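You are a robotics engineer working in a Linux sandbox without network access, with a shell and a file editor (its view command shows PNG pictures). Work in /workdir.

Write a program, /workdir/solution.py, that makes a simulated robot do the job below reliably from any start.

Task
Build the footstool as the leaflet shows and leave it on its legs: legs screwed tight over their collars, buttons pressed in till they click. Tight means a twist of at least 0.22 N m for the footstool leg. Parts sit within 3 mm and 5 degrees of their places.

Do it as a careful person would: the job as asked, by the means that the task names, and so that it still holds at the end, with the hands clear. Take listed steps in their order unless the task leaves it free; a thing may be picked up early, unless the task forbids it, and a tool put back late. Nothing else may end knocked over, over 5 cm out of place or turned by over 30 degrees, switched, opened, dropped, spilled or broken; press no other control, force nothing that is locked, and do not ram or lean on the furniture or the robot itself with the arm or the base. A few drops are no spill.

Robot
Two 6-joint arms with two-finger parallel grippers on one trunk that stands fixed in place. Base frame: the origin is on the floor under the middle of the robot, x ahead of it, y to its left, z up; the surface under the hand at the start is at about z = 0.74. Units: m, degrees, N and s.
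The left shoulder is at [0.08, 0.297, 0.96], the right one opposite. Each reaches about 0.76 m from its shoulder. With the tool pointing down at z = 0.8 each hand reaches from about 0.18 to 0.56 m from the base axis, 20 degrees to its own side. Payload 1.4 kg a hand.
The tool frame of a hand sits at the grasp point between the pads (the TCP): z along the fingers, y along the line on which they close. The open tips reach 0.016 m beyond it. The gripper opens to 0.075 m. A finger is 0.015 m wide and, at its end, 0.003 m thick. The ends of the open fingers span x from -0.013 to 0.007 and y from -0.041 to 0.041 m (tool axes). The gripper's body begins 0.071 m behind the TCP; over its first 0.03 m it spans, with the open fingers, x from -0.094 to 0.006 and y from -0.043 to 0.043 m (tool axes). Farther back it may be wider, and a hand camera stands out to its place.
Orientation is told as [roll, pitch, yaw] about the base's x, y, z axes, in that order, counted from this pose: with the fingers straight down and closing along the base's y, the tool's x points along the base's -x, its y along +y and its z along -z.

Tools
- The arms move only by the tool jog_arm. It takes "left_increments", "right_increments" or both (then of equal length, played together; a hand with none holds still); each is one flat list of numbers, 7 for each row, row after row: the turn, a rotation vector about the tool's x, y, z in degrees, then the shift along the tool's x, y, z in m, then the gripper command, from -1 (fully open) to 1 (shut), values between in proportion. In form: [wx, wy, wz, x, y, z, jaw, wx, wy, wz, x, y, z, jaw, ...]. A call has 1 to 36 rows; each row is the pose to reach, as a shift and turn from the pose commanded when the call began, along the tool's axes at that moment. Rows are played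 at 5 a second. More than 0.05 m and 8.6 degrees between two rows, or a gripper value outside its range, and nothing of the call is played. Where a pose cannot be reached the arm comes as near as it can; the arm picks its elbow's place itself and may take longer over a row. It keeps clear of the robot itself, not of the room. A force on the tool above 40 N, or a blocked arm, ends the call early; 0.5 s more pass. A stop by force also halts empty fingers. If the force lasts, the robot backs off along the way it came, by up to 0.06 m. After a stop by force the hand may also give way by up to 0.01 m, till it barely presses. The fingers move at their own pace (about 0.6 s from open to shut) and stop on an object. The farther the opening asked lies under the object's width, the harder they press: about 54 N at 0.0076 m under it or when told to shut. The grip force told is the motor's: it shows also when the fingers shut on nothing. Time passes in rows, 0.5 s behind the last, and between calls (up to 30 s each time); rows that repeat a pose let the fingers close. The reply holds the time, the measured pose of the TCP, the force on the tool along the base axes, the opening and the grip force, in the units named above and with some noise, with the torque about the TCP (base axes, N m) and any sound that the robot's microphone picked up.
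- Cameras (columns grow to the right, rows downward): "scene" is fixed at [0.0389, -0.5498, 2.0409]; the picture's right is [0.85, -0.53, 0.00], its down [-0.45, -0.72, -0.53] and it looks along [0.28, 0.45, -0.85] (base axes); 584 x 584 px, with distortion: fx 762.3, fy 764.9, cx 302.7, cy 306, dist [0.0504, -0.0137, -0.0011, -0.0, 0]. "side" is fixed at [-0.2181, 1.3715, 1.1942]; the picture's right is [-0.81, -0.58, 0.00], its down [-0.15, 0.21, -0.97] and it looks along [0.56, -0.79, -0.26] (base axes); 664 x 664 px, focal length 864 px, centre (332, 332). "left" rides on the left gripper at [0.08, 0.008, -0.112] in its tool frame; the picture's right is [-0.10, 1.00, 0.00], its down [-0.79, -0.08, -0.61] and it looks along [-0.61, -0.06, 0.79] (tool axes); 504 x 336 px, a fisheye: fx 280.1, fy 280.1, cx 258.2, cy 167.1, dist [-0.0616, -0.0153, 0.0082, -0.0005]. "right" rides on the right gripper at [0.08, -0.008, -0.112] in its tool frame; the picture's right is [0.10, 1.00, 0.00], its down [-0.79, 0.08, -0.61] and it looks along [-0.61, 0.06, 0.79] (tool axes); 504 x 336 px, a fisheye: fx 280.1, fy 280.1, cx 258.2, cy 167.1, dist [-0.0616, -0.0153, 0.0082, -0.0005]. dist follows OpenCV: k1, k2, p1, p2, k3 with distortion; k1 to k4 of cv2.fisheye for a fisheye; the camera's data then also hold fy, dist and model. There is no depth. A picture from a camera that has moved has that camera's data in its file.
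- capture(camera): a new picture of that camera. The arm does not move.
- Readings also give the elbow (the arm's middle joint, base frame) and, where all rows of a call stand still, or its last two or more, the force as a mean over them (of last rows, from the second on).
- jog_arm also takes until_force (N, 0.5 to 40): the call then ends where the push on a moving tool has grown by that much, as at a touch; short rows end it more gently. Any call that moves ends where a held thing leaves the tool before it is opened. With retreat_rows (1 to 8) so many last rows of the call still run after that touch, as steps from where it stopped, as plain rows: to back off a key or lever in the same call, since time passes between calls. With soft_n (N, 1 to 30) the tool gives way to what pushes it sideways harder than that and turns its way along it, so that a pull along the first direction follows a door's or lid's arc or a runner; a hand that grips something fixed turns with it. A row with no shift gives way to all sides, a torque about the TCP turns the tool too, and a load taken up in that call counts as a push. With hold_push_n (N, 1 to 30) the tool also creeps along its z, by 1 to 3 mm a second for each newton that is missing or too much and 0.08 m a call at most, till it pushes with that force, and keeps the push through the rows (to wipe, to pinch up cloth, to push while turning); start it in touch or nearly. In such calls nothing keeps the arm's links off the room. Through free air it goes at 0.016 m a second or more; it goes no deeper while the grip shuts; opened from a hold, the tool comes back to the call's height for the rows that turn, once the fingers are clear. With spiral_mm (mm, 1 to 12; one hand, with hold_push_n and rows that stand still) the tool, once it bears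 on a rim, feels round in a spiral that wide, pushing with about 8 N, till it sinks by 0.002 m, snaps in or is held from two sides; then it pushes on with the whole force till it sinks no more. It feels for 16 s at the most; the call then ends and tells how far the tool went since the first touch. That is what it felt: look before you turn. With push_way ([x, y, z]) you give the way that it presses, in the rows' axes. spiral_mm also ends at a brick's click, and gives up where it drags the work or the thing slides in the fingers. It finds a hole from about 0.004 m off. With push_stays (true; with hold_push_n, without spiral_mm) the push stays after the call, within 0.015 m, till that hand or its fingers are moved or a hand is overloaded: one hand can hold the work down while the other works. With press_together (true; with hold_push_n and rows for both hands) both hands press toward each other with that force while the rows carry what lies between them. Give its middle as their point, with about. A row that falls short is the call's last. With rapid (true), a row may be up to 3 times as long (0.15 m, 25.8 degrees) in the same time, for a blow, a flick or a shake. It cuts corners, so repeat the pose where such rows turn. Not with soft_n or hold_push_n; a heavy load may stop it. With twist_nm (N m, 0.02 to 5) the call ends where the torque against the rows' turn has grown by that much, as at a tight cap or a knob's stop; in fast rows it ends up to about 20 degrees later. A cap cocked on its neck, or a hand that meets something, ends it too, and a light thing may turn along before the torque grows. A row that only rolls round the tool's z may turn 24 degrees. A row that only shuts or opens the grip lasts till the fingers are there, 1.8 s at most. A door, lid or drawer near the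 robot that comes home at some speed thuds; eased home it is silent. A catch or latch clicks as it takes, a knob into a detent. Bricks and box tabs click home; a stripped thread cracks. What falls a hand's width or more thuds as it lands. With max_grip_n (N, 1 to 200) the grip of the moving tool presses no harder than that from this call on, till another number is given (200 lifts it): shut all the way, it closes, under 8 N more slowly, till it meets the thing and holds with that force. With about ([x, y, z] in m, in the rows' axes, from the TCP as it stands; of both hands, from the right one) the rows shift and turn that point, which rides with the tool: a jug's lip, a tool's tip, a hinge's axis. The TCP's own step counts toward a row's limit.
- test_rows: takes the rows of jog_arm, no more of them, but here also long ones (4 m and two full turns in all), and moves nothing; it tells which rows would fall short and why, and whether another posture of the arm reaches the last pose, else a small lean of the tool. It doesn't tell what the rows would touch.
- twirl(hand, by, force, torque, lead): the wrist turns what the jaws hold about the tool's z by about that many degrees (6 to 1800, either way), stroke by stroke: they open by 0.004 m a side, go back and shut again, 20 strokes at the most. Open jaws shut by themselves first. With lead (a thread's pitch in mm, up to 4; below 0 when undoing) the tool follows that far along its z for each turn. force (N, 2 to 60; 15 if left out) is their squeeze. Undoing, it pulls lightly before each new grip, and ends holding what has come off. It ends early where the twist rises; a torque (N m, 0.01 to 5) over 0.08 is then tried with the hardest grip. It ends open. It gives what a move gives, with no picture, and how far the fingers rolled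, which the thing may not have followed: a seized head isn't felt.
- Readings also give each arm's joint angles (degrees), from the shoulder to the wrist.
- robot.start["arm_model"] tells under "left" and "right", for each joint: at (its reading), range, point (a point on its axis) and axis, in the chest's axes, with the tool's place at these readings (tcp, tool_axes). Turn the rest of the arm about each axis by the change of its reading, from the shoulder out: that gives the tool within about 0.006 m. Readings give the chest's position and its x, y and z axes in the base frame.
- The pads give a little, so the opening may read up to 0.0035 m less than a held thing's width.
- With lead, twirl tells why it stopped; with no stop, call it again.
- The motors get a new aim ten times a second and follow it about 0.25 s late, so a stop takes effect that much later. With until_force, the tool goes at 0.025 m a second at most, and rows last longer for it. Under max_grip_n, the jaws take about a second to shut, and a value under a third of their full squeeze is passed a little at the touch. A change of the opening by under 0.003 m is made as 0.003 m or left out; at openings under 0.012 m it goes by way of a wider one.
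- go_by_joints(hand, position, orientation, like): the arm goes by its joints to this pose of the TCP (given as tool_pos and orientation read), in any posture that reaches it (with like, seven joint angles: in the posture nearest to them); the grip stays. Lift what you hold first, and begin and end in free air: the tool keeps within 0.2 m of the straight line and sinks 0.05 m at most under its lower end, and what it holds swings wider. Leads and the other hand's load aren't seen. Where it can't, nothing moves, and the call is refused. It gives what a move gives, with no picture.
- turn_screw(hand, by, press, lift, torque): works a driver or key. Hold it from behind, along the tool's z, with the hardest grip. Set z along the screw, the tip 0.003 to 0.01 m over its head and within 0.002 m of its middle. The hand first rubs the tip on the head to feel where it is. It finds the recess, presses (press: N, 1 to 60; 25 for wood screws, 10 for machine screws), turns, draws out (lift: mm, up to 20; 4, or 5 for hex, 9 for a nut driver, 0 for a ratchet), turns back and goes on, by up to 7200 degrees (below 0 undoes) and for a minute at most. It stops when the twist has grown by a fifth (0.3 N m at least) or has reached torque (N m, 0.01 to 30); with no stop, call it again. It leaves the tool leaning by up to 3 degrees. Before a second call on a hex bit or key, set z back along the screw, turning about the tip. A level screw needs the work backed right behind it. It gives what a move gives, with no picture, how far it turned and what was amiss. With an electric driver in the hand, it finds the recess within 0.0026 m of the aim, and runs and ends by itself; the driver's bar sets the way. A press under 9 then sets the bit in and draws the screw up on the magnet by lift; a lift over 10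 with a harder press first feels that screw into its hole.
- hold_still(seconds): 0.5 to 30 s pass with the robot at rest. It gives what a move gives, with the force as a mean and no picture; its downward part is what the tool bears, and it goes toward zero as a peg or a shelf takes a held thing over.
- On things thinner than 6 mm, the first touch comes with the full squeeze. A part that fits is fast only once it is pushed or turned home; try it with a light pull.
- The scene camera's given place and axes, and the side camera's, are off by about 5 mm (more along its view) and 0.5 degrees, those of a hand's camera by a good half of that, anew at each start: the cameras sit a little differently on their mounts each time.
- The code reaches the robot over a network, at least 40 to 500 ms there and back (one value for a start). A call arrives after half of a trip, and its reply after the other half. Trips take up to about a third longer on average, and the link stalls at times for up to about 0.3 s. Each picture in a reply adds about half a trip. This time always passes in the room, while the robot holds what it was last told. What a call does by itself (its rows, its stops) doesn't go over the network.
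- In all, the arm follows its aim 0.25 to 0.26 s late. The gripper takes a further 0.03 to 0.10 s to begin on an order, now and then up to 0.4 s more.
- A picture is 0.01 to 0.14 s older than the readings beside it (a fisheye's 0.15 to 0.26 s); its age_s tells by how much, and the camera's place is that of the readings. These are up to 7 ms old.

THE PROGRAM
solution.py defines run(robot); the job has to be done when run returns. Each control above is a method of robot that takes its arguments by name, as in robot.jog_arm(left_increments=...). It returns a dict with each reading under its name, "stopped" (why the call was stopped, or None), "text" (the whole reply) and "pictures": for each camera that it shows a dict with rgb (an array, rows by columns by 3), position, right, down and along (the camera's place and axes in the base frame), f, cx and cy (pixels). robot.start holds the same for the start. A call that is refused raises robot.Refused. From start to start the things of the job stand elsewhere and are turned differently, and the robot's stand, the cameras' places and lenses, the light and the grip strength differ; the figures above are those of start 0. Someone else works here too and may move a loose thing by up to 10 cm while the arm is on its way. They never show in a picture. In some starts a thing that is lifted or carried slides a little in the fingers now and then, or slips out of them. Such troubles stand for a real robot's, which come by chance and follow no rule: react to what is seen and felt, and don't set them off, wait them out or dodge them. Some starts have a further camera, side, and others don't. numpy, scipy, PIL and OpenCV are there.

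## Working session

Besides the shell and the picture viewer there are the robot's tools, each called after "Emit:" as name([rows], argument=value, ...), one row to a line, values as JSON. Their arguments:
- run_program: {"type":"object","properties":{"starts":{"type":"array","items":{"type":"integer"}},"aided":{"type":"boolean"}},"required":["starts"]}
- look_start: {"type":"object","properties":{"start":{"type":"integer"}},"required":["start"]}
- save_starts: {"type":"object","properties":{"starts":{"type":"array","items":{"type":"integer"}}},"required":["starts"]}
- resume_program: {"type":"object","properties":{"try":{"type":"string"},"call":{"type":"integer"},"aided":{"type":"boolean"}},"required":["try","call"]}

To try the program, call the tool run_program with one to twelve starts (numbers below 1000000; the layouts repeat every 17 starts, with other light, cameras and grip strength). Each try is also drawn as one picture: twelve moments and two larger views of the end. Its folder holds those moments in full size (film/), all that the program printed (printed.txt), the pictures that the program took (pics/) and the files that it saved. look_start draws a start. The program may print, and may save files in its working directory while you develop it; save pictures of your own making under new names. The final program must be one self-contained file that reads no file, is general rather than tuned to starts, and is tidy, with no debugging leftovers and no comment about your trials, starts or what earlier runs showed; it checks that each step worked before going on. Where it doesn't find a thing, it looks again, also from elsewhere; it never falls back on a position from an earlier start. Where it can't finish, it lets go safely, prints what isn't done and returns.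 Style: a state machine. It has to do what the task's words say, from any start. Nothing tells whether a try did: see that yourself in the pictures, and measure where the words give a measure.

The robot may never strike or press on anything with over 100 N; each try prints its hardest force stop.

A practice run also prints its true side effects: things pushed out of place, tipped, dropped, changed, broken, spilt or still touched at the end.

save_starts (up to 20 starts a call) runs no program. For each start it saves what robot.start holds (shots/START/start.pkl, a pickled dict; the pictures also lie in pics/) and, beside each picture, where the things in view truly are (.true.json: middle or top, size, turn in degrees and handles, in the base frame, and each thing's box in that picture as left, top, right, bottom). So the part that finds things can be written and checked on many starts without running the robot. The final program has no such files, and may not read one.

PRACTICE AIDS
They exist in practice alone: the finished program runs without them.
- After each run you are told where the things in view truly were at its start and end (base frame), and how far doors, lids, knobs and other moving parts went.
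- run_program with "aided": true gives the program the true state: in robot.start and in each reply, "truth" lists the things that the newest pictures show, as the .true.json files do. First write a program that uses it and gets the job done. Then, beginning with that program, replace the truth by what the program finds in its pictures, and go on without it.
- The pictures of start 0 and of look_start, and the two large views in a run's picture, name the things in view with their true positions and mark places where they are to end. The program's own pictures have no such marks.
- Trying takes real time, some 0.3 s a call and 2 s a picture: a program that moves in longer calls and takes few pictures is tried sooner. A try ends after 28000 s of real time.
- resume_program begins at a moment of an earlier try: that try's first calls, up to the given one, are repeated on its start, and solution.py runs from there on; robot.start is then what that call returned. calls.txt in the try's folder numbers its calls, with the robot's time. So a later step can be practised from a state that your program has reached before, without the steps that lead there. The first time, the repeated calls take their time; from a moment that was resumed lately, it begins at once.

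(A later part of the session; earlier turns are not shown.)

```bash
cd /workdir/dev; sed -n 1,330p src/60_handle.py
```

```text
# ---------------------------------------------------------------- taking hold and letting go

TIP = 19 * DEG


def tipping(shape, T, back, angle=TIP):
    """The motion that raises a resting part on the side that lies this way, while its far edge stays down."""
    R = Rotation.from_rotvec(angle * cross(back, Z).reshape(-1, 3)).as_matrix().reshape(back.shape + (3,))
    corners = carry(T, shape.corners)
    heel = corners[(R[..., 2, :] @ corners.T).argmin(-1)]
    return pose(heel * [1, 1, 0] + corners[:, 2].min() * Z - (R @ heel[..., None])[..., 0], R)


class Grasp(NamedTuple):
    """Poses of a hand in a part's frame: before it shuts, once it is shut, and where it comes from and goes back to.
    Where the part reaches up to the wrist, the last joint has to stay turned to one side (+1 or -1)."""
    open: np.ndarray
    shut: np.ndarray
    entry: np.ndarray
    side: int = 0

    def at(self, T):
        return Grasp(T @ self.open, T @ self.shut, T @ self.entry, self.side + 0 * (T @ self.open)[..., 0, 0])

    def pick(self, index):
        return Grasp(*(hands[index] for hands in self))

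    @property
    def back(self):
        return unit((self.entry - self.open)[..., :3, 3])


class Grasps:
    """The ways to hold a kind of part: a row for each way, a column for each like turn of the part."""

    def __init__(self, shape, turns, opening, squeeze, mass, lift, centre=np.zeros(3)):
        self.shape, self.turns, self.opening, self.squeeze = shape, pose(R=turns), opening, squeeze
        self.weight, self.lift, self.centre = -9.81 * mass * Z, lift, centre
        self.all = Grasp(*np.zeros((3, 0, len(turns), 4, 4)), np.zeros((0, len(turns))))
        self.widths = self.costs = self.fitting_costs = np.zeros(0)
        self.bulky = shape in (STOOL, PAD)

    def add(self, grasp, width, cost, fitting_cost=0.0):
        self.all = Grasp(*(np.vstack([old, [new]]) for old, new in zip(self.all, grasp.at(self.turns))))
        self.widths, self.costs = np.r_[self.widths, width], np.r_[self.costs, cost]
        self.fitting_costs = np.r_[self.fitting_costs, fitting_cost]

    def nip(self, width, level, pitches, by_tips=True, at=np.eye(4), skew=0.0, cost=0.0, fitting_cost=0.0, side=0):
        """Nip at a level, or with the fingers' lowest corner on it, tilted about the closing line."""
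        for pitch in np.array(pitches) * DEG:
            rise = by_tips * 0.007 * (np.cos(pitch) + abs(np.sin(pitch)))
            T = pose((level + rise) * Z - ry(pitch) @ NIP, ry(pitch))
            entry = at @ shifted(T, self.lift * Z)
            self.add(Grasp(at @ pose(R=rz(skew)) @ T, at @ T, entry, side), width, cost + pitch ** 2 + max(pitch, 0),
                     fitting_cost + 4 * ramp(abs(pitch), 28 * DEG, 55 * DEG))
        return self

    def placed(self, grasp, T):
        """A grasp's poses with the part at this pose. Small parts, however they lie, are taken from above."""
        hands = grasp.at(T)
        if self.shape is STOOL:
            steeper = tipping(STOOL, T, hands.back) @ hands.entry
            return hands._replace(entry=pose(hands.entry[..., :3, 3], steeper[..., :3, :3]))
        return hands if self.bulky else hands._replace(entry=shifted(hands.open, self.lift * Z))

    def stages(self, grasp, T, aim):
        """The hand's poses, empty and laden, where the part is to be "taken" from a pose, or "put" or "fitted" there."""
        hands = self.placed(grasp, T)
        empty = hands.open if aim == "taken" or aim == "put" and self.shape is PAD else hands.shut
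        laden, entries = hands.shut, [hands.entry]
        if self.bulky and aim != "fitted":
            laden = tipping(self.shape, T, hands.back) @ laden
            if self.shape is PAD:
                entries = [shifted(hands.entry, up * Z) for up in (4 * MM, 0.04, 0.08)]
            elif aim == "put":
                empty = tipping(self.shape, T, hands.back, TIP / 2) @ empty
        return [shifted(empty, 4 * MM * Z), *entries], [shifted(laden, up * Z) for up in (4 * MM, 0.035)]

    def strain(self, arm, grasp, empty, laden):
        """A cost for stages near the joints' limits; infinite out of reach."""
        centres = (inv(grasp.shut) @ np.r_[self.centre, 1])[..., :3]
        others = [stiff(arm, T) for T in empty[1:]] + [stiff(arm, T, self.weight, centres) for T in laden[1 - self.bulky:]]
        wrist = np.any(grasp.side) and grasp.side * (grasp.side * 52 * DEG - arm.reach(laden[0])[..., 5]) > 0
        return stiff(arm, empty[0]) + np.max(others, 0) + np.where(wrist, np.inf, 0)

    def cramped(self, space, grasp, T, aim):
        """A cost for grasps that come near the joints' limits or other things; infinite if they are barred."""
        empty, laden = self.stages(grasp, T, aim)
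        costs = self.strain(space.arm, grasp, empty, laden) + 20 * empty[0][..., 2, 1] ** 2 * (not self.bulky)
        if self.shape is PAD and aim == "fitted":  # It may sag in the fingers, which the wrist has to make up for.
            sagged = [laden[0] @ pose(R=turn(axis, angle)) for axis in (0, 2) for angle in both(4 * DEG)]
            costs += np.minimum(np.max([stiff(space.arm, hand) for hand in sagged], 0), 5)
        if aim == "taken" and self.shape.radius < 0.1:
            eyes = (empty[1] @ space.arm.errors.drawn_mount)[..., :3, 3]
            costs += 5 * hidden(T[:3, 3], eyes.reshape(-1, 3), space.bodies, 0.0).reshape(costs.shape)
        for stage in empty + laden * self.bulky:
            some = np.isfinite(costs)
            room = space.room(space.arm.reach(stage[some]), self.opening, load=False)
            costs[some] += np.where(room > 1.5 * MM, 4 * ramp(room, 5 * MM, 0), np.inf)
        return costs


def rail_grasps(shape):
    """The frame is held across a long rail, from below. Between its legs the hand has little play;
    then the rail may also be held from its outer edge or its top."""
    grasps = Grasps(shape, END_FOR_END, 0.06, 200, *((0.68, 0.04) if shape is FRAME else (1.1, 0.05, -0.022 * Z)))
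    for R in END_FOR_END:
        below = pose(0.08 * Y, rx(np.pi) @ R)
        if shape is FRAME:
            grasps.nip(0.04, -0.0105, PITCHES[:-3], at=below)
        else:
            for side in (1, -1):
                for pitch, aside in ((10, -0.018), (15, -0.03)):
                    grasps.nip(0.04, -0.0105, [pitch], at=below @ pose(aside * X), cost=-40 * aside, side=side)
            grasps.nip(0.025, -0.034, PITCHES[:-2], at=pose(0.1 * Y, rx(-np.pi / 2) @ R))
            grasps.nip(0.04, -0.016, PITCHES[:-2], at=pose(0.08 * Y, R))
    return grasps


def slat_grasps():
    """A slat is held across its width. Fingers that come askew turn it straight as they shut."""
    grasps = Grasps(SLAT, END_FOR_END, 0.07, 200, 0.04, 0.04)
    for along, skew, _ in grid([-0.06, -0.03, 0, 0.03, 0.06], [-32, 0, 32], [0]):
        grasps.nip(0.04, -0.004, PITCHES, at=pose(along * Y, rz(np.pi / 2)), skew=skew * DEG,
                   cost=(along / 0.04) ** 2 + (skew / 20) ** 2)
    return grasps


def edge_grasps(depth):
    """The pad is held by an edge, with one finger slid this deep into the gap that its dowels leave."""
    def hand(pitch, slant, roll, aside, opening, level):
        R = ry(pitch * DEG) @ rx(slant * DEG) @ rz(roll * DEG)
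        tips = grid(both(0.007), [(opening / 2 + 0.003) * np.sign(roll)], [-0.016]) @ R.T
        return pose([depth, aside, level] - np.r_[tips[:, :2].mean(0), tips[:, 2].min()], R)

    grasps = Grasps(PAD, END_FOR_END, OPEN, 200, 0.5, depth + 0.028)
    for side, asides, cost in ((pose(-0.1495 * X), [-0.06, 0, 0.06], 1.0),
                               (pose(-0.11 * Y, rz(np.pi / 2)), [-0.1, -0.06, 0, 0.06, 0.1], 0.0)):
        for slant, roll, aside in grid(np.arange(-50, 51, 10), both(90), asides):
            for pitch, steep in ((-71, 0), (-65, 3)):
                T = hand(pitch, slant, roll, aside, OPEN, -0.0315)
                grasp = Grasp(T, hand(-90, slant, roll, aside, 0.045, -0.0255), shifted(T, -grasps.lift * X))
                grasps.add(grasp.at(side), 0.0455, cost + steep + (slant / 40) ** 2 + (aside / 0.065) ** 2)
    return grasps


PITCHES = (40, 30, 20, 10, 0, -10, -20, -28, -35, -40, -44, -48, -52)
GRASPS = {grasps.shape: grasps for grasps in (
    Grasps(COLLAR, ALL_ROUND, 0.056, 30, 0.05, 0.035).nip(0.042, -0.0027, PITCHES),
    Grasps(BUTTON, ALL_ROUND, 0.046, 25, 0.005, 0.035).nip(0.026, -0.005, PITCHES + (-56,))
    .nip(0.026, 0, (-110, -90, -70, 70, 90, 110), False, fitting_cost=np.inf)
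    .nip(0.026, -0.0027, (40, 20, 0, -20, -40, -48), at=pose(R=rx(np.pi)), cost=1, fitting_cost=np.inf),
    Grasps(LEG, ALL_ROUND, 0.047, 30, 0.07, 0.05).nip(0.032, 0.003, PITCHES, False)
    .nip(0.0275, 0.045, (0, -20, -40, -52, -60, -68, -75, -82), False, cost=0.3, fitting_cost=np.inf)
    .nip(0.032, 0.003, (-125, -105, -87, -68, 55, 70, 87, 105, 125), False, cost=0.3, fitting_cost=np.inf),
    slat_grasps(), rail_grasps(FRAME), rail_grasps(STOOL), edge_grasps(0.021))}
IN_HAND = np.r_[1.5 * MM, 0.7 * MM, 1.5 * MM, 1.2 * DEG, 3 * DEG, 1.2 * DEG]
RELAY_COST = 1.5


class Move(NamedTuple):
    """A part is taken by a hand with a grasp; if it has to be passed on, it is put down at a stop."""
    cost: float
    part: Part = None
    arm: Arm = None
    grasp: Grasp = None
    width: float = None
    stop: np.ndarray = None


def least(costs):
    return min(grasps.min() for grasps in costs.values())


def cheapest(moves):
    return min(moves, key=lambda move: move.cost, default=Move(np.inf))


class Handler(Scout):
    """Picks parts up, passes them from hand to hand by way of the table, and puts them in place."""

    def holds(self, part, T, aim="taken", among=None, but=()):
        """For each arm, the cost of each grasp of the part, were it at this pose; infinite where among is."""
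        grasps, costs = GRASPS[part.shape], {}
        for arm in self.arms:
            space = Space(self.world, arm, [part, *but] + self.world.of(SLAT) * (part.shape is PAD), alone=True)
            own = grasps.costs / 2 + (grasps.fitting_costs if aim == "fitted" else 0)
            rows = np.isfinite(own if among is None else own + among[arm].min(1))
            costs[arm] = np.full(grasps.all.open.shape[:2], np.inf)
            if rows.any():
                costs[arm][rows] = own[rows, None] + grasps.cramped(space, grasps.all.pick(rows), T, aim)
        return costs

    def fits(self, part, T):
        return self.holds(part, shifted(T, 0.024 * Z * (part.shape is PAD)), "fitted")

    def link(self, part, start, end):
        """The best move between two poses, given the costs of the grasps at each."""
        moves, grasps = [], GRASPS[part.shape]
        for arm in self.arms:
            costs = start[arm] + end[arm].min(1)[:, None]
            costs = costs + max(part.mishaps, self.setbacks) * self.dice.uniform(0.5, 1.5, costs.shape)
            best = np.unravel_index(costs.argmin(), costs.shape)
            moves.append(Move(costs[best], part, arm, grasps.all.pick(best), grasps.widths[best[0]]))
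        return cheapest(moves)

    def free_spots(self, part, arms, shunned=(), size=None):
        """Poses in which the part could stand on the table, the roomiest and handiest for these arms first."""
        world = self.world
        spots = CHART[::5, ::5].reshape(-1, 3) + 0.008 * Z
        spots = spots[world.table.distance(spots) < -0.035]
        size = size or norm(part.shape.corners[:, :2]).max()
        costs = 0.5 * norm(spots - part.place) + ramp(world.table.distance(spots), -0.09, -0.035)
        for shape, T in [*world.bodies(part), *world.fixtures, *shunned]:
            height = carry(T, shape.corners)[:, 2].max() - TABLE
            room = prism(carry(T, shape.corners), 0, 2).distance(spots) - size
            costs += np.where(room > 0.016, 1.5 * ramp(room, 0.045 + 0.4 * min(height, 0.15), 0.01), np.inf)
        for arm in arms:
            out = norm((spots - ROOT[arm.side])[:, :2])
            costs += np.where(out < 0.67, 3 * ramp(out, 0.42, 0.67) ** 2 + 2 * ramp(out, 0.28, 0.18), np.inf)
        for _ in range(30):
            if not np.isfinite(costs.min()):
                return
            spot = spots[costs.argmin()]
            costs[norm(spots - spot) < 0.04] = np.inf
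            yield pose([*spot[:2], TABLE - part.shape.corners[:, 2].min()], rz(heading(part.pose)))

    def relays(self, part, start, spots, end):
        """Moves that leave a part at one of these spots, fit to be taken on. A button would topple, so it is laid down."""
        for spot in spots if np.isfinite(least(start) + least(end)) else ():
            moves = []
            for stop in shifted(TOPPLED.poses, [*spot[:2, 3], TABLE]) if part.shape is BUTTON else [spot]:
                move = self.link(part, start, self.holds(part, stop, "put", start))
                if np.isfinite(move.cost):
                    onward = self.link(part, self.holds(part, stop, among=end), end)
                    moves.append(move._replace(cost=move.cost + RELAY_COST + onward.cost, stop=stop))
            if np.isfinite(cheapest(moves).cost):
                yield cheapest(moves)

    def plan(self, part, goal):
        """The next move that takes the part toward a pose, directly if that can be done."""
        start, end = self.holds(part, part.pose), self.fits(part, goal)
        moves = [self.link(part, start, end)]
        if part.shape is PAD:
            return moves[0]
        giver, taker = (min(self.arms, key=lambda arm: costs[arm].min()) for costs in (start, end))
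        if moves[0].cost > start[giver].min() + end[taker].min() + RELAY_COST + 1 + part.mishaps:
            moves += islice(self.relays(part, start, self.free_spots(part, {giver, taker}), end), 3)
        if cheapest(moves).cost > 18 and lean(part.pose) > 20 * DEG and np.isfinite(start[giver].min()):
            moves.append(self.tumble(part, giver, start))
        if cheapest(moves).cost == np.inf > least(end):
            moves += islice(self.relays(part, start, self.free_spots(part, [giver]), start), 1)
        return cheapest(moves)

    def tumble(self, part, arm, start):
        """A move that stands a fallen part up, or lays it so that it can be stood up, or at least more nearly."""
        moves, grasps = [], GRASPS[part.shape]
        for spot in islice(self.free_spots(part, [arm], size=part.shape.radius), 0, 12, 3):
            standing = self.holds(part, spot, "put")
            moves.append(self.link(part, start, standing)._replace(stop=spot))
            for lie in (lie for lie in LIES if lie.shape is part.shape and 0 < lie.tilt < 100):
                for stop in shifted(grasps.turns[::4] @ lie.poses[0], [*spot[:2, 3], TABLE]):
                    move = self.link(part, start, self.holds(part, stop, "put", start))
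                    if np.isfinite(move.cost):
                        onward = self.link(part, self.holds(part, stop, among=standing), standing).cost
                        moves.append(move._replace(cost=move.cost + min(onward + 2, 10 + 4 * lean(stop)), stop=stop))
        move = cheapest(moves)
        return move._replace(cost=move.cost + 4)

    def fetch(self, parts, goal):
        """Get one of these parts into a hand that can take it to the goal. Gives that arm."""
        for _ in range(6):
            parts = sorted(parts, key=lambda part: norm(part.place - goal[:3, 3]) + 0.2 * part.mishaps)
            move = Move(np.inf)
            for part in parts:
                move = cheapest([move, self.plan(part, goal)])
                if move.cost < 7:
                    break
            if move.cost > 7 and self.make_room(move.part or parts[0]) or move.cost == np.inf and self.drag(parts[0]):
                continue
            if not np.isfinite(move.cost):
                break
            print("fetch", move.part, move.arm.side, "cost %.1f" % move.cost, "pitch %.0f" % (lean(move.grasp.open) / DEG), move.stop is not None and move.stop[:3, 3])  # DEV
            self.pick(move)
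            if move.stop is None:
                return move.arm
            self.put_down(move.arm, move.stop)
            parts = [move.part]
        raise Trouble(f"no hand can bring the {parts[0]} to its place")

    def shift(self, move):
        print("shift", move.part, move.arm.side, "cost %.1f" % move.cost, "pitch %.0f" % (lean(move.grasp.open) / DEG), move.stop[:3, 3], "%.0f" % (heading(move.stop) / DEG))  # DEV
        self.pick(move)
        self.put_down(move.arm, move.stop)

    def make_room(self, part):
        """Move a loose neighbour away if it badly hinders the best grasp of a part. Tells whether it did."""
        small = [other for other in self.world.parts
                 if other is not part and other.bearer is None and other.shape.radius < 0.1]
        free = self.holds(part, part.pose, but=small)
        if not least(free) + 2.5 < least(self.holds(part, part.pose)) + part.mishaps:
            return False
        move = self.link(part, free, free)
        middles, radii = arm_balls(move.arm, move.arm.reach(part.pose @ move.grasp.open)[None], OPEN)
        rooms = {other: room_around(middles, radii, [(other.shape, other.pose)])[0] for other in small}
        shunned = [obstacle(prism(middles[0, :-LINK_COUNT], 0, 1))]
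        return any(rooms[other] < 0.015 and self.put_aside(other, shunned) for other in sorted(small, key=rooms.get))

    def put_aside(self, part, shunned):
        """Move a part to a free spot outside the shunned bodies. Tells whether that could be done."""
        start = self.holds(part, part.pose)
        arm = min(self.arms, key=lambda arm: start[arm].min())
        move = next(self.relays(part, start, self.free_spots(part, [arm], shunned), start), None)
        if move:
            self.shift(move)
        return bool(move)

    def drag(self, part):
        """Bear on a part that no hand can grasp and draw it to where one can. Tells whether that was called for."""
        if least(self.holds(part, part.pose)) < np.inf:
            return False
        R = np.vstack([ALL_ROUND @ ry(pitch) @ rz(roll)
                       for pitch, roll, _ in grid([40, 25, 0, -25, -50, -62, -70], [-90, 0, 90], [0]) * DEG])
        top, options = np.r_[part.place[:2], carry(part.pose, part.shape.corners)[:, 2].max()], []
        for way in np.vstack([length * ALL_ROUND[::2] @ X for length in (0.045, 0.07, 0.12)]):
            path = carry(part.pose, part.shape.skin) + np.linspace(0.3, 1, 6)[:, None, None] * way + 3 * MM * Z
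            if room_around(path, np.zeros(1), self.world.bodies(part)).min() < MM:
                continue
```

```bash
cd /workdir/dev; sed -n 330,606p src/60_handle.py
```

```text
                continue
            onward = least(self.holds(part, shifted(part.pose, way))) + 15 * norm(way)
            hands = pose(top - 6 * MM * unit(way) + 0.016 * R[:, :, 2], R)
            for arm in self.arms * bool(onward < np.inf and self.world.table.distance(part.place + way) < -0.03):
                space, costs = Space(self.world, arm, [part], alone=True), onward + lean(hands)
                for T in (hands, shifted(hands, way / 2), shifted(hands, way), shifted(hands, 0.015 * Z)):
                    costs = costs + np.where(space.room(arm.reach(T), 0.0) > 4 * MM, stiff(arm, T), np.inf)
                options.append((costs.min(), arm, shifted(hands[costs.argmin()], -part.place), way))
        cost, arm, hand, way = min(options, key=lambda option: option[0], default=[np.inf] * 4)
        if cost == np.inf:
            return False
        print("drag", part, arm.side, "cost %.1f pitch %.0f" % (cost, lean(hand) / DEG), way)  # DEV
        self.travel(arm, Space(self.world, arm).way_off(shifted(hand, part.place + 0.01 * Z), 0.03, OPEN / 2), OPEN / 2)
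        self.make_sure(arm, part)
        arm.glide(shifted(hand, part.place + 8 * MM * Z), 0.006, jaw=0.0)
        arm.settle(shifted(hand, part.place + 8 * MM * Z), 1.5 * MM)
        arm.burden_at = NIP
        for T in (shifted(hand, part.place - MM * Z), shifted(hand, part.place - MM * Z + way)):
            arm.glide(T, 0.004, burden=3 * Z, free=False, partly=True)
        arm.glide(shifted(arm.pose, 0.015 * Z), burden=np.zeros(3), partly=True)
        self.world.put(part, None, shifted(part.pose, way), 2 * RESTING)
        self.rise(arm, 0.03)
        arm.grip(OPEN / 2)
        self.make_sure(arm, part)
        return True

    def pick(self, move):
        """Look at the part from close by, go to it, shut the fingers on it and lift it."""
        world, arm, part, grasps = self.world, move.arm, move.part, GRASPS[move.part.shape]
        low = part.place[2] < TABLE + 0.1
        bearing = 5 * MM * low if part.shape is PAD else 1.5 * MM * min(part.mishaps, 3)
        part.mishaps += 1
        hands = grasps.placed(move.grasp, part.pose)
        self.travel(arm, shifted(hands.entry, 0.012 * (1 - hands.back[2]) * Z), grasps.opening)
        self.make_sure(arm, part)
        self.close_in(arm, part.pose @ move.grasp.open, max(grasps.lift - 0.022, 0.016) * hands.back, bearing)
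        if part.shape is BUTTON:
            if self.look(arm, part):
                arm.nudge(NIP, carry(part.pose @ move.grasp.open, NIP), MM)
            elif part.misses:
                self.make_sure(arm, part)
        arm.move, arm.heard, before = move, [], part.pose
        if low or part.shape is not PAD:
            self.homes[part.shape] = before
        if part.shape is PAD:
            self.scoop(move, hands.back)
        arm.grip(0, max_grip_n=grasps.squeeze)
        print("grip", arm.opening, arm.reply[arm.side + "_grip_force"])  # DEV
        if abs(arm.opening + 1.5 * MM - move.width) > 4.5 * MM:
            world.put(part, None, before, RESTING)
            raise Trouble(f"the fingers missed the {part}")
        if np.allclose(move.grasp.open, move.grasp.shut):
            T = shifted(part.pose, -(inv(arm.pose) @ part.pose @ move.grasp.shut)[1, 3] * arm.pose[:3, 1])
        else:
            T = arm.pose @ inv(move.grasp.shut)
        world.put(part, arm, T, IN_HAND * (2.5 if part.shape is PAD else 1))
        arm.held, arm.burden_at = part, carry(part.local, grasps.centre)
        if part.shape in (LEG, BUTTON):
            arm.grip(0, max_grip_n=200)
        arm.gripped = arm.opening
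        self.bear(arm, 0.8 * grasps.weight)
        arm.glide(shifted(arm.pose, 0.035 * Z), 0.012 * arm.pace(), burden=grasps.weight, partly=True)
        print("lifted", gap(before, part.pose) / U6, arm.force, arm.gripped, arm.opening)  # DEV
        self.check_hold(arm)
        print("seen", gap(before, part.pose) / U6)  # DEV
        part.mishaps -= 1

    def bear(self, arm, burden):
        """Take up a weight or give it up, little by little, without moving."""
        rows = int(norm(burden - arm.burden) / 1.5)
        if rows:
            arm.follow([arm.posture] * rows, burden=burden, free=False, rest=0)

    def scoop(self, move, back):
        """With one finger under the pad's edge, tip the pad until it lies flat on that finger."""
        move.arm.burden_at = NIP
        move.part.local = tipping(PAD, move.part.pose, back) @ move.part.pose
        T = shifted(move.part.pose @ move.grasp.shut, -0.014 * Z - 0.008 * back)
        move.arm.glide(T, 0.006, burden=0.45 * GRASPS[PAD].weight, free=False, partly=True)

    def close_in(self, arm, T, off, bearing):
        """Take the open fingers to a grasp, taking aim once more this far short of it. They may bear on the table."""
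        arm.glide(shifted(T, off))
        if unit(off)[2] > 0.7:
            arm.nudge(NIP, carry(T, NIP), 1.5 * MM)
        else:
            arm.settle(shifted(T, off), 1.5 * MM)
        if bearing:
            self.lower(arm, bearing)
        arm.glide(shifted(arm.pose, arm.miss(T) @ unit(off) * unit(off) - bearing * Z), 0.008, free=False)
        if norm(arm.miss(T) @ T[:3, :3] * [1, 0.5, 1]) > 2 * MM:
            arm.glide(shifted(T, -bearing * Z), free=False)
        print("grasp miss", arm.miss(T) / MM)  # DEV

    def see_hold(self, arm, *others):
        """See how the part sits in the fingers, where it may have slid. Tells whether that could be seen."""
        part, world, down = arm.held, self.world, -Z
        if part.shape.taper:  # The fingers close in as it slides along its axis.
            low, high, wide, narrow = part.shape.taper
            slid = (arm.gripped - arm.opening) / 2 * (high - low) / (wide - narrow)
            down = down + part.pose[:3, 2] * part.pose[2, 2]
            if slid > 4 * MM:
                part.local, arm.gripped = part.local @ pose(-slid * Z), arm.opening
                world.doubt(part, 4 * SLID)
        self.look(arm, part, *others)
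        match = self.view.seen.get(part, 0.6 if part in self.view.missed else 1)
        if match < 0.8:
            swung = arm.pose @ pose(NIP, ry(np.array([0, -14, 14, -30, 30]) * DEG)) @ shifted(part.local, -NIP)
            sunk = np.arange(0, min(0.045, part.shape.radius) * norm(down) + MM, 0.008)
            guesses = np.vstack([shifted(swung, by * unit(down)) for by in sunk])
            world.find_again(self.view, part, guesses, 3 * SLID, match + 0.1)
            print("slid", match, self.view.seen.get(part), gap(inv(arm.move.grasp.shut), part.local) / U6, arm.opening)  # DEV
        return part not in self.view.missed

    def check_hold(self, arm, *bearer):
        """Make sure that the part is still held well, and that its bearer-to-be is there."""
        part = arm.held
        for _ in range(2):
            if self.see_hold(arm, *bearer) and all(self.view.seen.keys() & {one, *self.world.family(one)} for one in bearer):
                if bearer and norm(carry(inv(part.local), NIP) - carry(arm.move.grasp.shut, NIP)) > 0.022:
                    raise Trouble(f"the {part} has slid far in the fingers")
                return
        raise Trouble(f"the {part} or its place is not seen as expected")

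    def present_grasp(self, arm):
        return arm.move.grasp.at(inv(arm.move.grasp.shut @ arm.held.local))

    def best_turn(self, arm, T, aim="fitted"):
        """Of the poses in which the held part looks as at this one, the one that the hand reaches best."""
        part, grasps = arm.held, GRASPS[arm.held.shape]
        present, planned = self.present_grasp(arm), arm.move.grasp
        for grasp in [present] + [planned] * bool(norm(gap(present.shut, planned.shut)[3:]) < 8 * DEG):
            turned = grasp.at(grasps.turns)
            costs = grasps.cramped(Space(self.world, arm, alone=True), turned, T, aim)
            costs += 0.1 * np.nan_to_num(np.abs(arm.reach(T @ turned.shut) - arm.posture)[:, 5])
            if np.isfinite(costs.min()):
                return T @ grasps.turns[costs.argmin()]
        raise Trouble(f"as it sits in the hand, the {part} cannot be brought to {np.round(T[:3, 3], 3)}")

    def put_down(self, arm, T):
        """Stand the held part on the table. A hand that holds it from one side lets the far side touch first."""
        part, T = arm.held, self.best_turn(arm, T, "put")
        back = GRASPS[part.shape].placed(self.present_grasp(arm), T).back
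        landing = tipping(part.shape, T, back) @ T
        self.travel(arm, shifted(landing, 0.03 * Z) @ inv(part.local))
        seen = self.see_hold(arm)
        if seen:
            above = shifted(landing, (0.008 + 0.04 * part.shape.radius) * Z)
            arm.glide(above @ inv(part.local), 0.012 * arm.pace(), partly=True)
        height = np.inf
        while 1.5 * MM < part.place[2] - landing[2, 3] < height - 2.5 * MM:
            height = part.place[2] - landing[2, 3]
            self.lower(arm, min(height + MM, 0.012))
        print("put down", gap(landing, part.pose) / U6, arm.force)  # DEV
        if seen and part.place[2] - landing[2, 3] > 0.011 + 0.01 * part.mishaps:
            self.last_known.append(T[:3, 3] * [1, 1, 0] + TABLE * Z)
            raise Trouble(f"something lies in the way of the {part}")
        T = moved(T, gap(landing, part.pose) * [1, 1, 0, 0, 0, 1])
        if GRASPS[part.shape].bulky:
            self.let_down(arm, T, back)
        else:
            self.release(arm, None, T, TOPPLED.spread if lean(T) > 20 * DEG else RESTING)

    def let_down(self, arm, T, back):
        """Tip a bulky part into its resting pose as far as the hand can go along, and let it sink the rest."""
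        part, grasps = arm.held, GRASPS[arm.held.shape]
        hands = grasps.placed(self.present_grasp(arm), T)
        self.bear(arm, 0.3 * grasps.weight)
        arc = arm.reach(np.array([tipping(part.shape, T, back, angle) for angle in np.linspace(TIP, 0, 14)]) @ hands.shut)
        count = int(np.cumprod(Space(self.world, arm).room(arc, grasps.opening, load=False) > 0).sum())
        arm.follow([arm.posture, *arc[1:count]], burden=np.zeros(3), free=False)
        print("let down", count, gap(T, part.pose) / U6, arm.force)  # DEV
        arm.held = None
        self.world.put(part, None, T, RESTING * [2, 2, 2, 1, 1, 1])
        for opening in np.linspace(arm.opening, grasps.opening, 4)[1:]:
            arm.grip(opening)
        arm.glide(shifted(arm.pose, arm.miss(hands.open)), 0.005, free=False, partly=True)
        arm.glide(shifted(arm.pose, 0.025 * back), 0.008, free=False, partly=True)
        arm.glide(hands.entry, 0.008, free=False, partly=True)
        self.make_sure(arm, part)
        print("released", gap(T, part.pose) / U6, true_button(arm))  # DEV

    def hover(self, arm, bearer, seat, off):
        """Bring the held part's lowest point exactly this far off its seat, going by what the camera shows."""
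        part = arm.held
        T = shifted(bearer.pose @ seat, off) @ inv(part.local)
        arm.glide(T, 0.006)
        arm.settle(T, point=carry(part.local, part.shape.foot))
        self.check_hold(arm, bearer)
        print("in hand", part.local[:3, 3] / MM, "lean %.1f" % (lean(part.pose) / DEG), gap(bearer.pose @ seat, part.pose)[:3] / MM, true_button(arm))  # DEV
        arm.nudge(carry(part.local, part.shape.foot), carry(bearer.pose @ seat, part.shape.foot) + off)

    def lower(self, arm, by):
        arm.glide(shifted(arm.pose, -by * Z), 0.003, free=False, partly=True)

    def feel_in(self, arm, T, rim):
        """Bear lightly on the rim and rub across the hole till the part sinks. Tells whether it has."""
        part = arm.held
        goal = carry(T, part.shape.foot) + (rim - 6 * MM) * Z
        self.lower(arm, carry(part.pose, part.shape.foot)[2] - goal[2])
        beyond, last = 0.0, np.zeros(3)
        for strokes_left in range(7)[::-1]:
            way = goal - carry(part.pose, part.shape.foot)
            print("  feel", -way / MM, arm.force, true_button(arm))  # DEV
            beyond = min(beyond + 2.5 * MM, 0.011) if norm(way - last) < 1.5 * MM else 5 * MM
            if way[2] > -2.5 * MM or norm(way[:2]) > 0.012 or not strokes_left:
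                return way[2] > -2.5 * MM and norm(way[:2]) < 5 * MM
            ahead, last = unit((way + self.dice.normal(0, 0.4 * MM, 3)) * [1, 1, 0]), way
            stroke = np.arange(0, norm(way[:2]) + beyond, 1.5 * MM)[:, None] * ahead + way * Z
            arm.follow(arm.reach(shifted(arm.pose, stroke)), free=False)

    def rub(self, arm, start, along, width, has_sunk):
        """Zigzag the hand about a pose, quickly along one way and slowly across it, till the held part has sunk."""
        phases = np.linspace(0, 2 * np.pi, 71)[1:, None]
        path = 0.7 * width * np.sin(10 * phases) * along + width * np.sin(phases) * cross(Z, unit(along))
        for piece in np.split(path, 5):
            if not has_sunk():
                arm.follow(arm.reach(shifted(start, piece)), free=False)

    def press(self, arm, point, forces):
        """Bear down at a point of the hand, harder and harder till there is a click. Gives its height under that load."""
        T, arm.burden_at = arm.pose, point
        for force in forces:
            if not arm.clicked():
                arm.follow([arm.reach(T)] * 2, burden=force * Z, free=False)
                print("  press", force, arm.miss(T) / MM, arm.force, true_button(arm))  # DEV
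        height = carry(arm.pose, point)[2]
        arm.follow([arm.posture] * 2, burden=np.zeros(3), free=False, rest=0)
        return height

    def sink(self, arm, T, rim, rest):
        """Lower a part that has passed its rim; a button is pushed on. Tells whether it went well down."""
        part = arm.held
        self.lower(arm, part.place[2] - T[2, 3] - rest)
        print("lowered", gap(T, part.pose) / U6, arm.force, true_button(arm))  # DEV
        if part.shape is BUTTON:
            return self.press(arm, carry(part.local, -0.008 * Z), [10]) + 0.008 < T[2, 3] + 4.5 * MM or arm.clicked()
        return part.place[2] < T[2, 3] + rim - 4.5 * MM

    def insert(self, arm, bearer, seat, rim, rest=0.0):
        """Lower the held part past a rim this high over its seat, down to where it comes to rest, and let go."""
        part, world = arm.held, self.world
        seat = inv(bearer.pose) @ self.best_turn(arm, bearer.pose @ seat)
        outward = unit(((bearer.pose @ seat)[:3, 3] - ROOT[arm.side]) * [1, 1, 0])
        self.travel(arm, shifted(bearer.pose @ seat, (rim + 0.02) * Z) @ inv(part.local))
        world.doubt(bearer, SETTLED * (bearer.shape is FOOTSTOOL))
        self.check_hold(arm, bearer)
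        for nearer, width in np.array([[0, 0], [1.2, 0], [0, 4], [1.2, 5], [-1, 6]]) * MM:
            self.hover(arm, bearer, seat, (rim + 3.5 * MM) * Z - nearer * outward)
            T = bearer.pose @ seat
            sunk = self.feel_in(arm, T, rim)
            if width and not sunk:
                level = part.place[2] - 3 * MM
                start = pose([*T[:2, 3], level], T[:3, :3]) @ inv(part.local)
                self.rub(arm, start, 2 * outward, width, lambda: part.place[2] < level)
                print("rubbed")  # DEV
                sunk = self.feel_in(arm, T, rim)
            world.doubt(bearer, SETTLED if bearer.shape is FOOTSTOOL else 0.5 * NUDGED)
            if (sunk or part.shape is BUTTON and arm.clicked()) and self.sink(arm, T, rim, rest):
                return self.release(arm, bearer, shifted(T, rest * Z), SEATED)
            world.doubt(part, SLID)
            arm.glide(shifted(arm.pose, 0.01 * Z), partly=True)
        raise Trouble(f"the {part} does not go in")

    def release(self, arm, bearer, T, spread):
        """Open the fingers and draw them off; the part stays at this pose, give or take."""
        self.bear(arm, np.zeros(3))
        arm.follow([arm.posture], burden=np.zeros(3), free=False, rest=0)
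        part, arm.held = arm.held, None
        self.world.put(part, bearer, T, spread)
        seat = part.local
        arm.grip(arm.opening + 0.014)
        self.rise(arm, GRASPS[part.shape].lift)
        if not self.is_there(arm, part) or bearer and norm((part.local - seat)[:2, 3]) > 3 * MM:
            self.lose(part)
            raise Trouble(f"the {part} did not stay where it was put")
        print("released", gap(T, part.pose) / U6, true_button(arm))  # DEV
```

```bash
cd /workdir/dev; cat src/75_pad.py src/90_job.py
```

```text
# ---------------------------------------------------------------- fitting the pad

class Padding:
    """Sets the held pad's dowels into the frame's holes, the one farthest from the hand first."""

    TILT = 2.3 * DEG

    def __init__(self, handler, arm, stool):
        self.handler, self.world, self.arm, self.pad, self.stool = handler, handler.world, arm, arm.held, stool
        lifted = handler.best_turn(arm, shifted(stool.pose @ SEATS[PAD][0], 0.024 * Z))
        self.seat = inv(stool.pose) @ shifted(lifted, -0.024 * Z)
        tips = DOWELS + PAD.foot
        self.onlooker, self.dowel = None, tips[(tips @ arm.move.grasp.back).argmin()]

    @property
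    def back(self):
        return self.arm.move.grasp.at(self.stool.pose @ self.seat).back

    def over_seat(self, height, tilt=TILT):
        """The hand's pose with the pad's far dowel this high over its seat, and the near side raised by a tilt."""
        T = shifted(self.stool.pose @ self.seat, height * Z)
        tip = carry(T, self.dowel)
        return pose(tip, rot(tilt * cross(self.back, Z))) @ shifted(T, -tip) @ inv(self.pad.local)

    def is_down(self, within):
        off = gap(self.stool.pose @ self.seat, self.pad.pose)
        print("pad", off / U6, self.arm.force, true_gap(self))  # DEV
        return off[2] < within and norm(off[:2]) < 4 * MM

    def watch(self):
        """The hand that holds the pad sees it only edge on; the other hand's camera has the last word."""
        if self.arm.held:
            self.handler.check_hold(self.arm, self.stool)
            self.is_down(0)  # DEV
            self.world.doubt(self.pad, SLID * [3, 0.5, 3, 0.2, 1.5, 0.2])
        return self.onlooker and self.handler.look(self.onlooker, self.pad, self.stool)

    def hover(self):
        arm = self.arm
        for height in (0.022, 0.016):
            self.watch()
            self.is_down(0)  # DEV
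            arm.settle(self.over_seat(height), MM, carry(self.pad.local, self.dowel), partly=True)

    def rub(self, width):
        """Bear on the far dowel and zigzag across its hole; once it is in, the pad turns about it."""
        arm, start, weight = self.arm, self.over_seat(2 * MM), GRASPS[PAD].weight
        arm.glide(start, 0.003, burden=0.75 * weight, free=False, partly=True)
        self.handler.rub(arm, start, unit(start[:3, 2] * [1, 1, 0]), width, lambda: self.is_down(7.5 * MM))
        arm.glide(self.over_seat(0.0, 0.5 * DEG), 0.003, burden=0.3 * weight, free=False, partly=True)
        self.world.doubt(self.stool, 2 * NUDGED)
        self.world.doubt(self.pad, 0.5 * SLID)

    def let_go(self):
        """Open the hand so that its lower finger stays where it is, and draw that out from under the pad."""
        arm, pad = self.arm, self.pad
        arm.held = None
        self.world.put(pad, None, self.stool.pose @ self.seat, 6 * SEATED)
        arm.glide(shifted(arm.pose, 6 * MM * Z), 0.003, jaw=arm.opening + 0.012, burden=np.zeros(3), free=False, partly=True)
        arm.glide(shifted(arm.pose, 0.034 * self.back), 0.004, free=False, partly=True)
        arm.settle(shifted(pad.pose @ arm.move.grasp.entry, -2 * MM * Z), 8 * MM, partly=True)
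        self.handler.rise(arm, 0.04)
        self.world.doubt(self.stool, 2 * NUDGED)
        if not self.watch():
            self.handler.inspect(pad, 0.15)

    def run(self):
        arm = self.arm
        self.handler.travel(arm, self.over_seat(0.045))
        with suppress(Trouble):
            other, T = self.handler.vantage(self.stool.place + 0.03 * Z, 0.2, slant=50 * DEG)
            self.handler.travel(other, T, OPEN)
            self.onlooker = other
        for width in (4 * MM, 6 * MM, 5 * MM, 8 * MM):
            self.hover()
            self.rub(width)
            self.watch()
            if self.is_down(5.5 * MM):
                self.let_go()
                break
            arm.glide(self.over_seat(0.02), 0.004, burden=GRASPS[PAD].weight, partly=True)
        if arm.held or not self.is_down(2.5 * MM):
            raise Trouble(f"the dowels of the {self.pad} do not go in")
        self.world.put(self.pad, self.stool, self.stool.pose @ self.seat, SEATED)


# ---------------------------------------------------------------- the job

STATES = ("survey", "clear_bench", "collars", "draw_near", "legs", "turn_over", "slats", "pad", "buttons")
LEAFLET = {"collars": "putting the collars on", "legs": "screwing the legs on", "turn_over": "standing the stool up",
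           "slats": "laying the slats in", "pad": "fitting the pad", "buttons": "pressing the buttons in"}


class Job(Handler):
    """The state machine. Each state does one step, checks it, and names the state that comes next."""

    PATIENCE, STEPS = 8, 150

    def run(self, state="survey"):
        for _ in range(self.STEPS):
            if state == "done" or self.setbacks > self.PATIENCE:
                break
            checkpoint(self, state)  # DEV
            try:
                if self.setbacks:
                    self.recover()
                if state != "survey":
                    self.take_stock()
                state, self.setbacks = getattr(self, "state_" + state)(), 0
            except self.troubles as trouble:
                print(f"{state}: {trouble}")
                isinstance(trouble, Trouble) or print(traceback.format_exc())  # DEV
                self.setbacks += 1
        self.stand_back()
        self.report(state)

    def stand_back(self):
        """Put down whatever is still held and take the hands clear."""
        for self.setbacks in (1, self.PATIENCE):
            with suppress(*self.troubles):
                self.recover()
        for arm in self.arms * 2:
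            with suppress(*self.troubles):
                self.park(arm)

    def report(self, state):
        silent = sum(not button.fast for button in self.world.fitted(BUTTON))
        if state != "done":
            print("Not done:", ", ".join(LEAFLET[name] for name in STATES[STATES.index(state):] if name in LEAFLET))
        elif silent:
            print(f"Not done: {silent} of the buttons did not click.")
        else:
            print("The footstool is built.")

    @property
    def frame(self):
        return self.loose(next(shape for shape in (FRAME, STOOL, FOOTSTOOL) if self.world.kit[shape]))[0]

    def loose(self, shape):
        """The parts of a shape that are still to be fitted; they are searched for if none is known."""
        if all(part.bearer for part in self.world.of(shape)):
            self.search(shape)
        parts = [part for part in self.world.of(shape) if part.bearer is None]
        if not parts:
            raise Trouble(f"no further {shape.name} is to be seen")
        return parts

    def next_seat(self, shape, bearer):
        """The farthest seat for this shape that is still empty."""
        return max(self.world.open_seats(shape), default=None,
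                   key=lambda seat: min(norm((bearer.pose @ seat)[:3, 3] - root) for root in ROOT.values()))

    def recover(self):
        """Empty the hands and draw them off."""
        for arm in self.arms:
            for way in (self.put_back, self.put_back, self.let_go_here):
                try:
                    if self.still_holds(arm):
                        arm.held.mishaps += 1
                        way(arm)
                except self.troubles as trouble:
                    print(f"recover: {trouble}")
            if Space(self.world, arm).room(arm.posture[None], arm.opening)[0] < 0.015:
                arm.follow([arm.posture], burden=np.zeros(3), free=False, rest=0)
                arm.grip(max(arm.jaw, arm.opening + 0.01))
                self.rise(arm, 0.05)

    def still_holds(self, arm):
        if arm.held:
            arm.grip(0)
        if arm.held and arm.opening < 0.012:
            part, arm.held, arm.burden = arm.held, None, np.zeros(3)
            self.lose(part)
        return bool(arm.held)

    def put_back(self, arm):
        """Put the held part down on a free spot, or else about where it was taken from."""
        part, home = arm.held, self.homes[arm.held.shape]
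        with suppress(Trouble):
            self.rise(arm, 0.02)
        if part.shape.radius < 0.1:
            spots = list(islice(self.free_spots(part, [arm], size=part.shape.radius), 12))
            lies = {BUTTON: [*TOPPLED.poses, *UPTURNED.poses], LEG: FALLEN.poses[::4]}.get(part.shape, [])
            stops = spots * (part.shape is not BUTTON) + [shifted(T, [*spot[:2, 3], TABLE]) for spot in spots for T in lies]
        else:
            stops = [moved(home, self.dice.normal(0, by, 6) * [1, 1, 0, 0, 0, 8]) for by in np.linspace(0, 0.04, 40)]
            skins = np.array([carry(T, part.shape.skin) for T in stops])
            stops = np.array(stops)[room_around(skins, np.zeros(1), Space(self.world, arm).bodies) > 4 * MM]
        self.put_down(arm, next((T for T in stops if self.can_put(arm, T)), home))

    def can_put(self, arm, T):
        try:
            self.best_turn(arm, T, "put")
        except Trouble:
            return False
        return True

    def let_go_here(self, arm):
        """Lower the held part till it rests on whatever is below it, and open the fingers little by little."""
        part, height = arm.held, np.inf
        with suppress(Trouble):
            while arm.pose[2, 3] < height - 4 * MM:
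                height = arm.pose[2, 3]
                self.lower(arm, 0.012)
            self.bear(arm, np.zeros(3))
        arm.held, arm.burden = None, np.zeros(3)
        self.lose(part)
        for opening in np.linspace(arm.opening, GRASPS[part.shape].opening, 4)[1:]:
            arm.grip(opening)
        arm.glide(arm.pose @ pose(0.05 * Z), 0.006, free=False, partly=True)

    def take_stock(self):
        """Find again whatever has not been where it was expected."""
        for part in [part for part in self.world.parts if part.misses > 1 and (part.bearer is None or part.shape is BUTTON)]:
            self.lose(part)
        if self.last_known:
            self.search(*KIT)

    def state_survey(self):
        self.survey()
        self.loose(FRAME)
        return "clear_bench"

    def state_clear_bench(self):
        """Make room round the frame: the slats wait on the pad, the buttons farther off."""
        world, frame, pad = self.world, self.frame, self.loose(PAD)[0]
        bench = [obstacle(cone(-1, 1, 0.24, 0.24, frame.place))]
        for button in world.of(BUTTON):
            on_collar = any(norm((button.place - collar.place)[:2]) < 0.036 for collar in world.of(COLLAR))
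            if (on_collar or norm(button.place - frame.place) < 0.24) and self.put_aside(button, bench):
                return "clear_bench"
        for slat in world.of(SLAT):
            near = norm(slat.place - frame.place) < 0.24
            if slat.place[2] < pad.place[2] and (self.lay_on(pad, slat) or self.drag(slat) or near and self.put_aside(slat, bench)):
                return "clear_bench"
        return "collars"

    def lay_on(self, pad, slat):
        """Lay a slat on the pad, well away from the frame. Tells whether that could be done."""
        start, moves = self.holds(slat, slat.pose), []
        lengthwise = pose(grid([-0.05, 0, 0.05], [-0.075, 0, 0.075], [0.028]), rz(np.pi / 2))
        for stop in pad.pose @ np.vstack([lengthwise, pose(grid(np.linspace(-0.1, 0.1, 6), [0], [0.028]))]):
            if room_around(carry(stop, SLAT.skin)[None], np.zeros(1), self.world.bodies(pad, slat))[0] > 0.03:
                move = self.link(slat, start, self.holds(slat, stop, "put", start))
                crowding = 5 * ramp(norm(stop[:3, 3] - self.frame.place), 0.38, 0.2)
                moves.append(move._replace(cost=move.cost + crowding, stop=stop))
        move = cheapest(moves)
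        if np.isfinite(move.cost):
            self.shift(move)
        return np.isfinite(move.cost)

    def state_collars(self):
        frame = self.frame
        seat = self.next_seat(COLLAR, frame)
        if seat is None:
            return "draw_near"
        arm = self.fetch(self.loose(COLLAR), frame.pose @ seat)
        self.insert(arm, frame, seat, 0.0195)
        return "collars"

    def state_draw_near(self):
        move = Siting(self, self.frame).for_screwing()
        if move:
            self.shift(move)
        return "clear_bench" if move else "legs"

    def state_legs(self):
        frame = self.frame
        for leg in self.world.fitted(LEG):
            if not leg.fast:
                Screwing(self, leg).run()
                return "legs"
        seat = self.next_seat(LEG, frame)
        if seat is None:
            self.world.unite(frame, STOOL)
            return "turn_over"
        arm = self.fetch(self.loose(LEG), frame.pose @ seat)
        self.insert(arm, frame, seat, 0.012, 4.5 * MM)
        return "legs"

    def state_turn_over(self):
        siting, upright = Siting(self, self.frame), lean(self.frame.pose) < 3 * DEG
        move = siting.on_its_legs(self.loose(PAD)[0])
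        if upright and not move:
            print("rest", siting.rest_of_job(self.frame.pose), np.diff(siting.detail, prepend=0))  # DEV
            return "slats"
        move = move or Siting(self, self.frame).on_its_side()
        if not move:
            raise Trouble("there is no room to turn the stool over")
        self.shift(move)
        return "turn_over"

    def state_slats(self):
        stool = self.frame
        seat = self.next_seat(SLAT, stool)
        if seat is None:
            return "pad"
        arm = self.fetch(self.loose(SLAT), stool.pose @ seat)
        self.insert(arm, stool, seat, 0.012)
        return "slats"

    def state_pad(self):
        stool = self.frame
        pads, goal = self.loose(PAD), stool.pose @ SEATS[PAD][0]
        move = Siting(self, pads[0]).for_fitting(goal)
        if not move and self.plan(pads[0], goal).cost == np.inf:
            move = Siting(self, stool).on_its_legs(pads[0], anyhow=True)
        if move:
            self.shift(move)
            return "pad"
        arm = self.fetch(pads, goal)
        pad = arm.held
        Padding(self, arm, stool).run()
        self.world.unite(pad, FOOTSTOOL)
        return "buttons"

    def state_buttons(self):
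        stool = self.frame
        for button in self.world.fitted(BUTTON):
            if not button.fast and button.presses < 3:
                self.thumb(button)
                return "buttons"
        seat = self.next_seat(BUTTON, stool)
        if seat is None:
            return "done"
        arm = self.fetch(self.loose(BUTTON), stool.pose @ seat)
        button = arm.held
        self.insert(arm, stool, seat, 0.011)
        button.fast = arm.clicked()
        return "buttons"

    def thumb(self, button):
        """Press a button that stands in its hole home with the shut fingertips."""
        R = np.vstack([ALL_ROUND @ ry(pitch * DEG) for pitch in PITCHES])
        hands = pose(button.place + 0.011 * Z - R @ NIP, R)
        costs = {arm: stiff(arm, shifted(hands, 0.03 * Z)) + stiff(arm, hands) + lean(hands) for arm in self.arms}
        arm = min(self.arms, key=lambda arm: costs[arm].min())
        hand = inv(button.pose) @ hands[costs[arm].argmin()]
        self.travel(arm, shifted(button.pose @ hand, 0.03 * Z), 0.0)
        self.world.doubt(button.bearer, SETTLED)
        self.make_sure(arm, button)
        arm.glide(shifted(button.pose @ hand, 5 * MM * Z))
        arm.nudge(NIP, button.place, MM)
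        arm.heard = []
        self.lower(arm, 7 * MM)
        self.press(arm, NIP - 0.007 * Z, (10, 16, 22, 27))
        button.fast, button.presses = arm.clicked(), button.presses + 1
        self.rise(arm, 0.03)


def run(robot):
    Job(robot).run()
```

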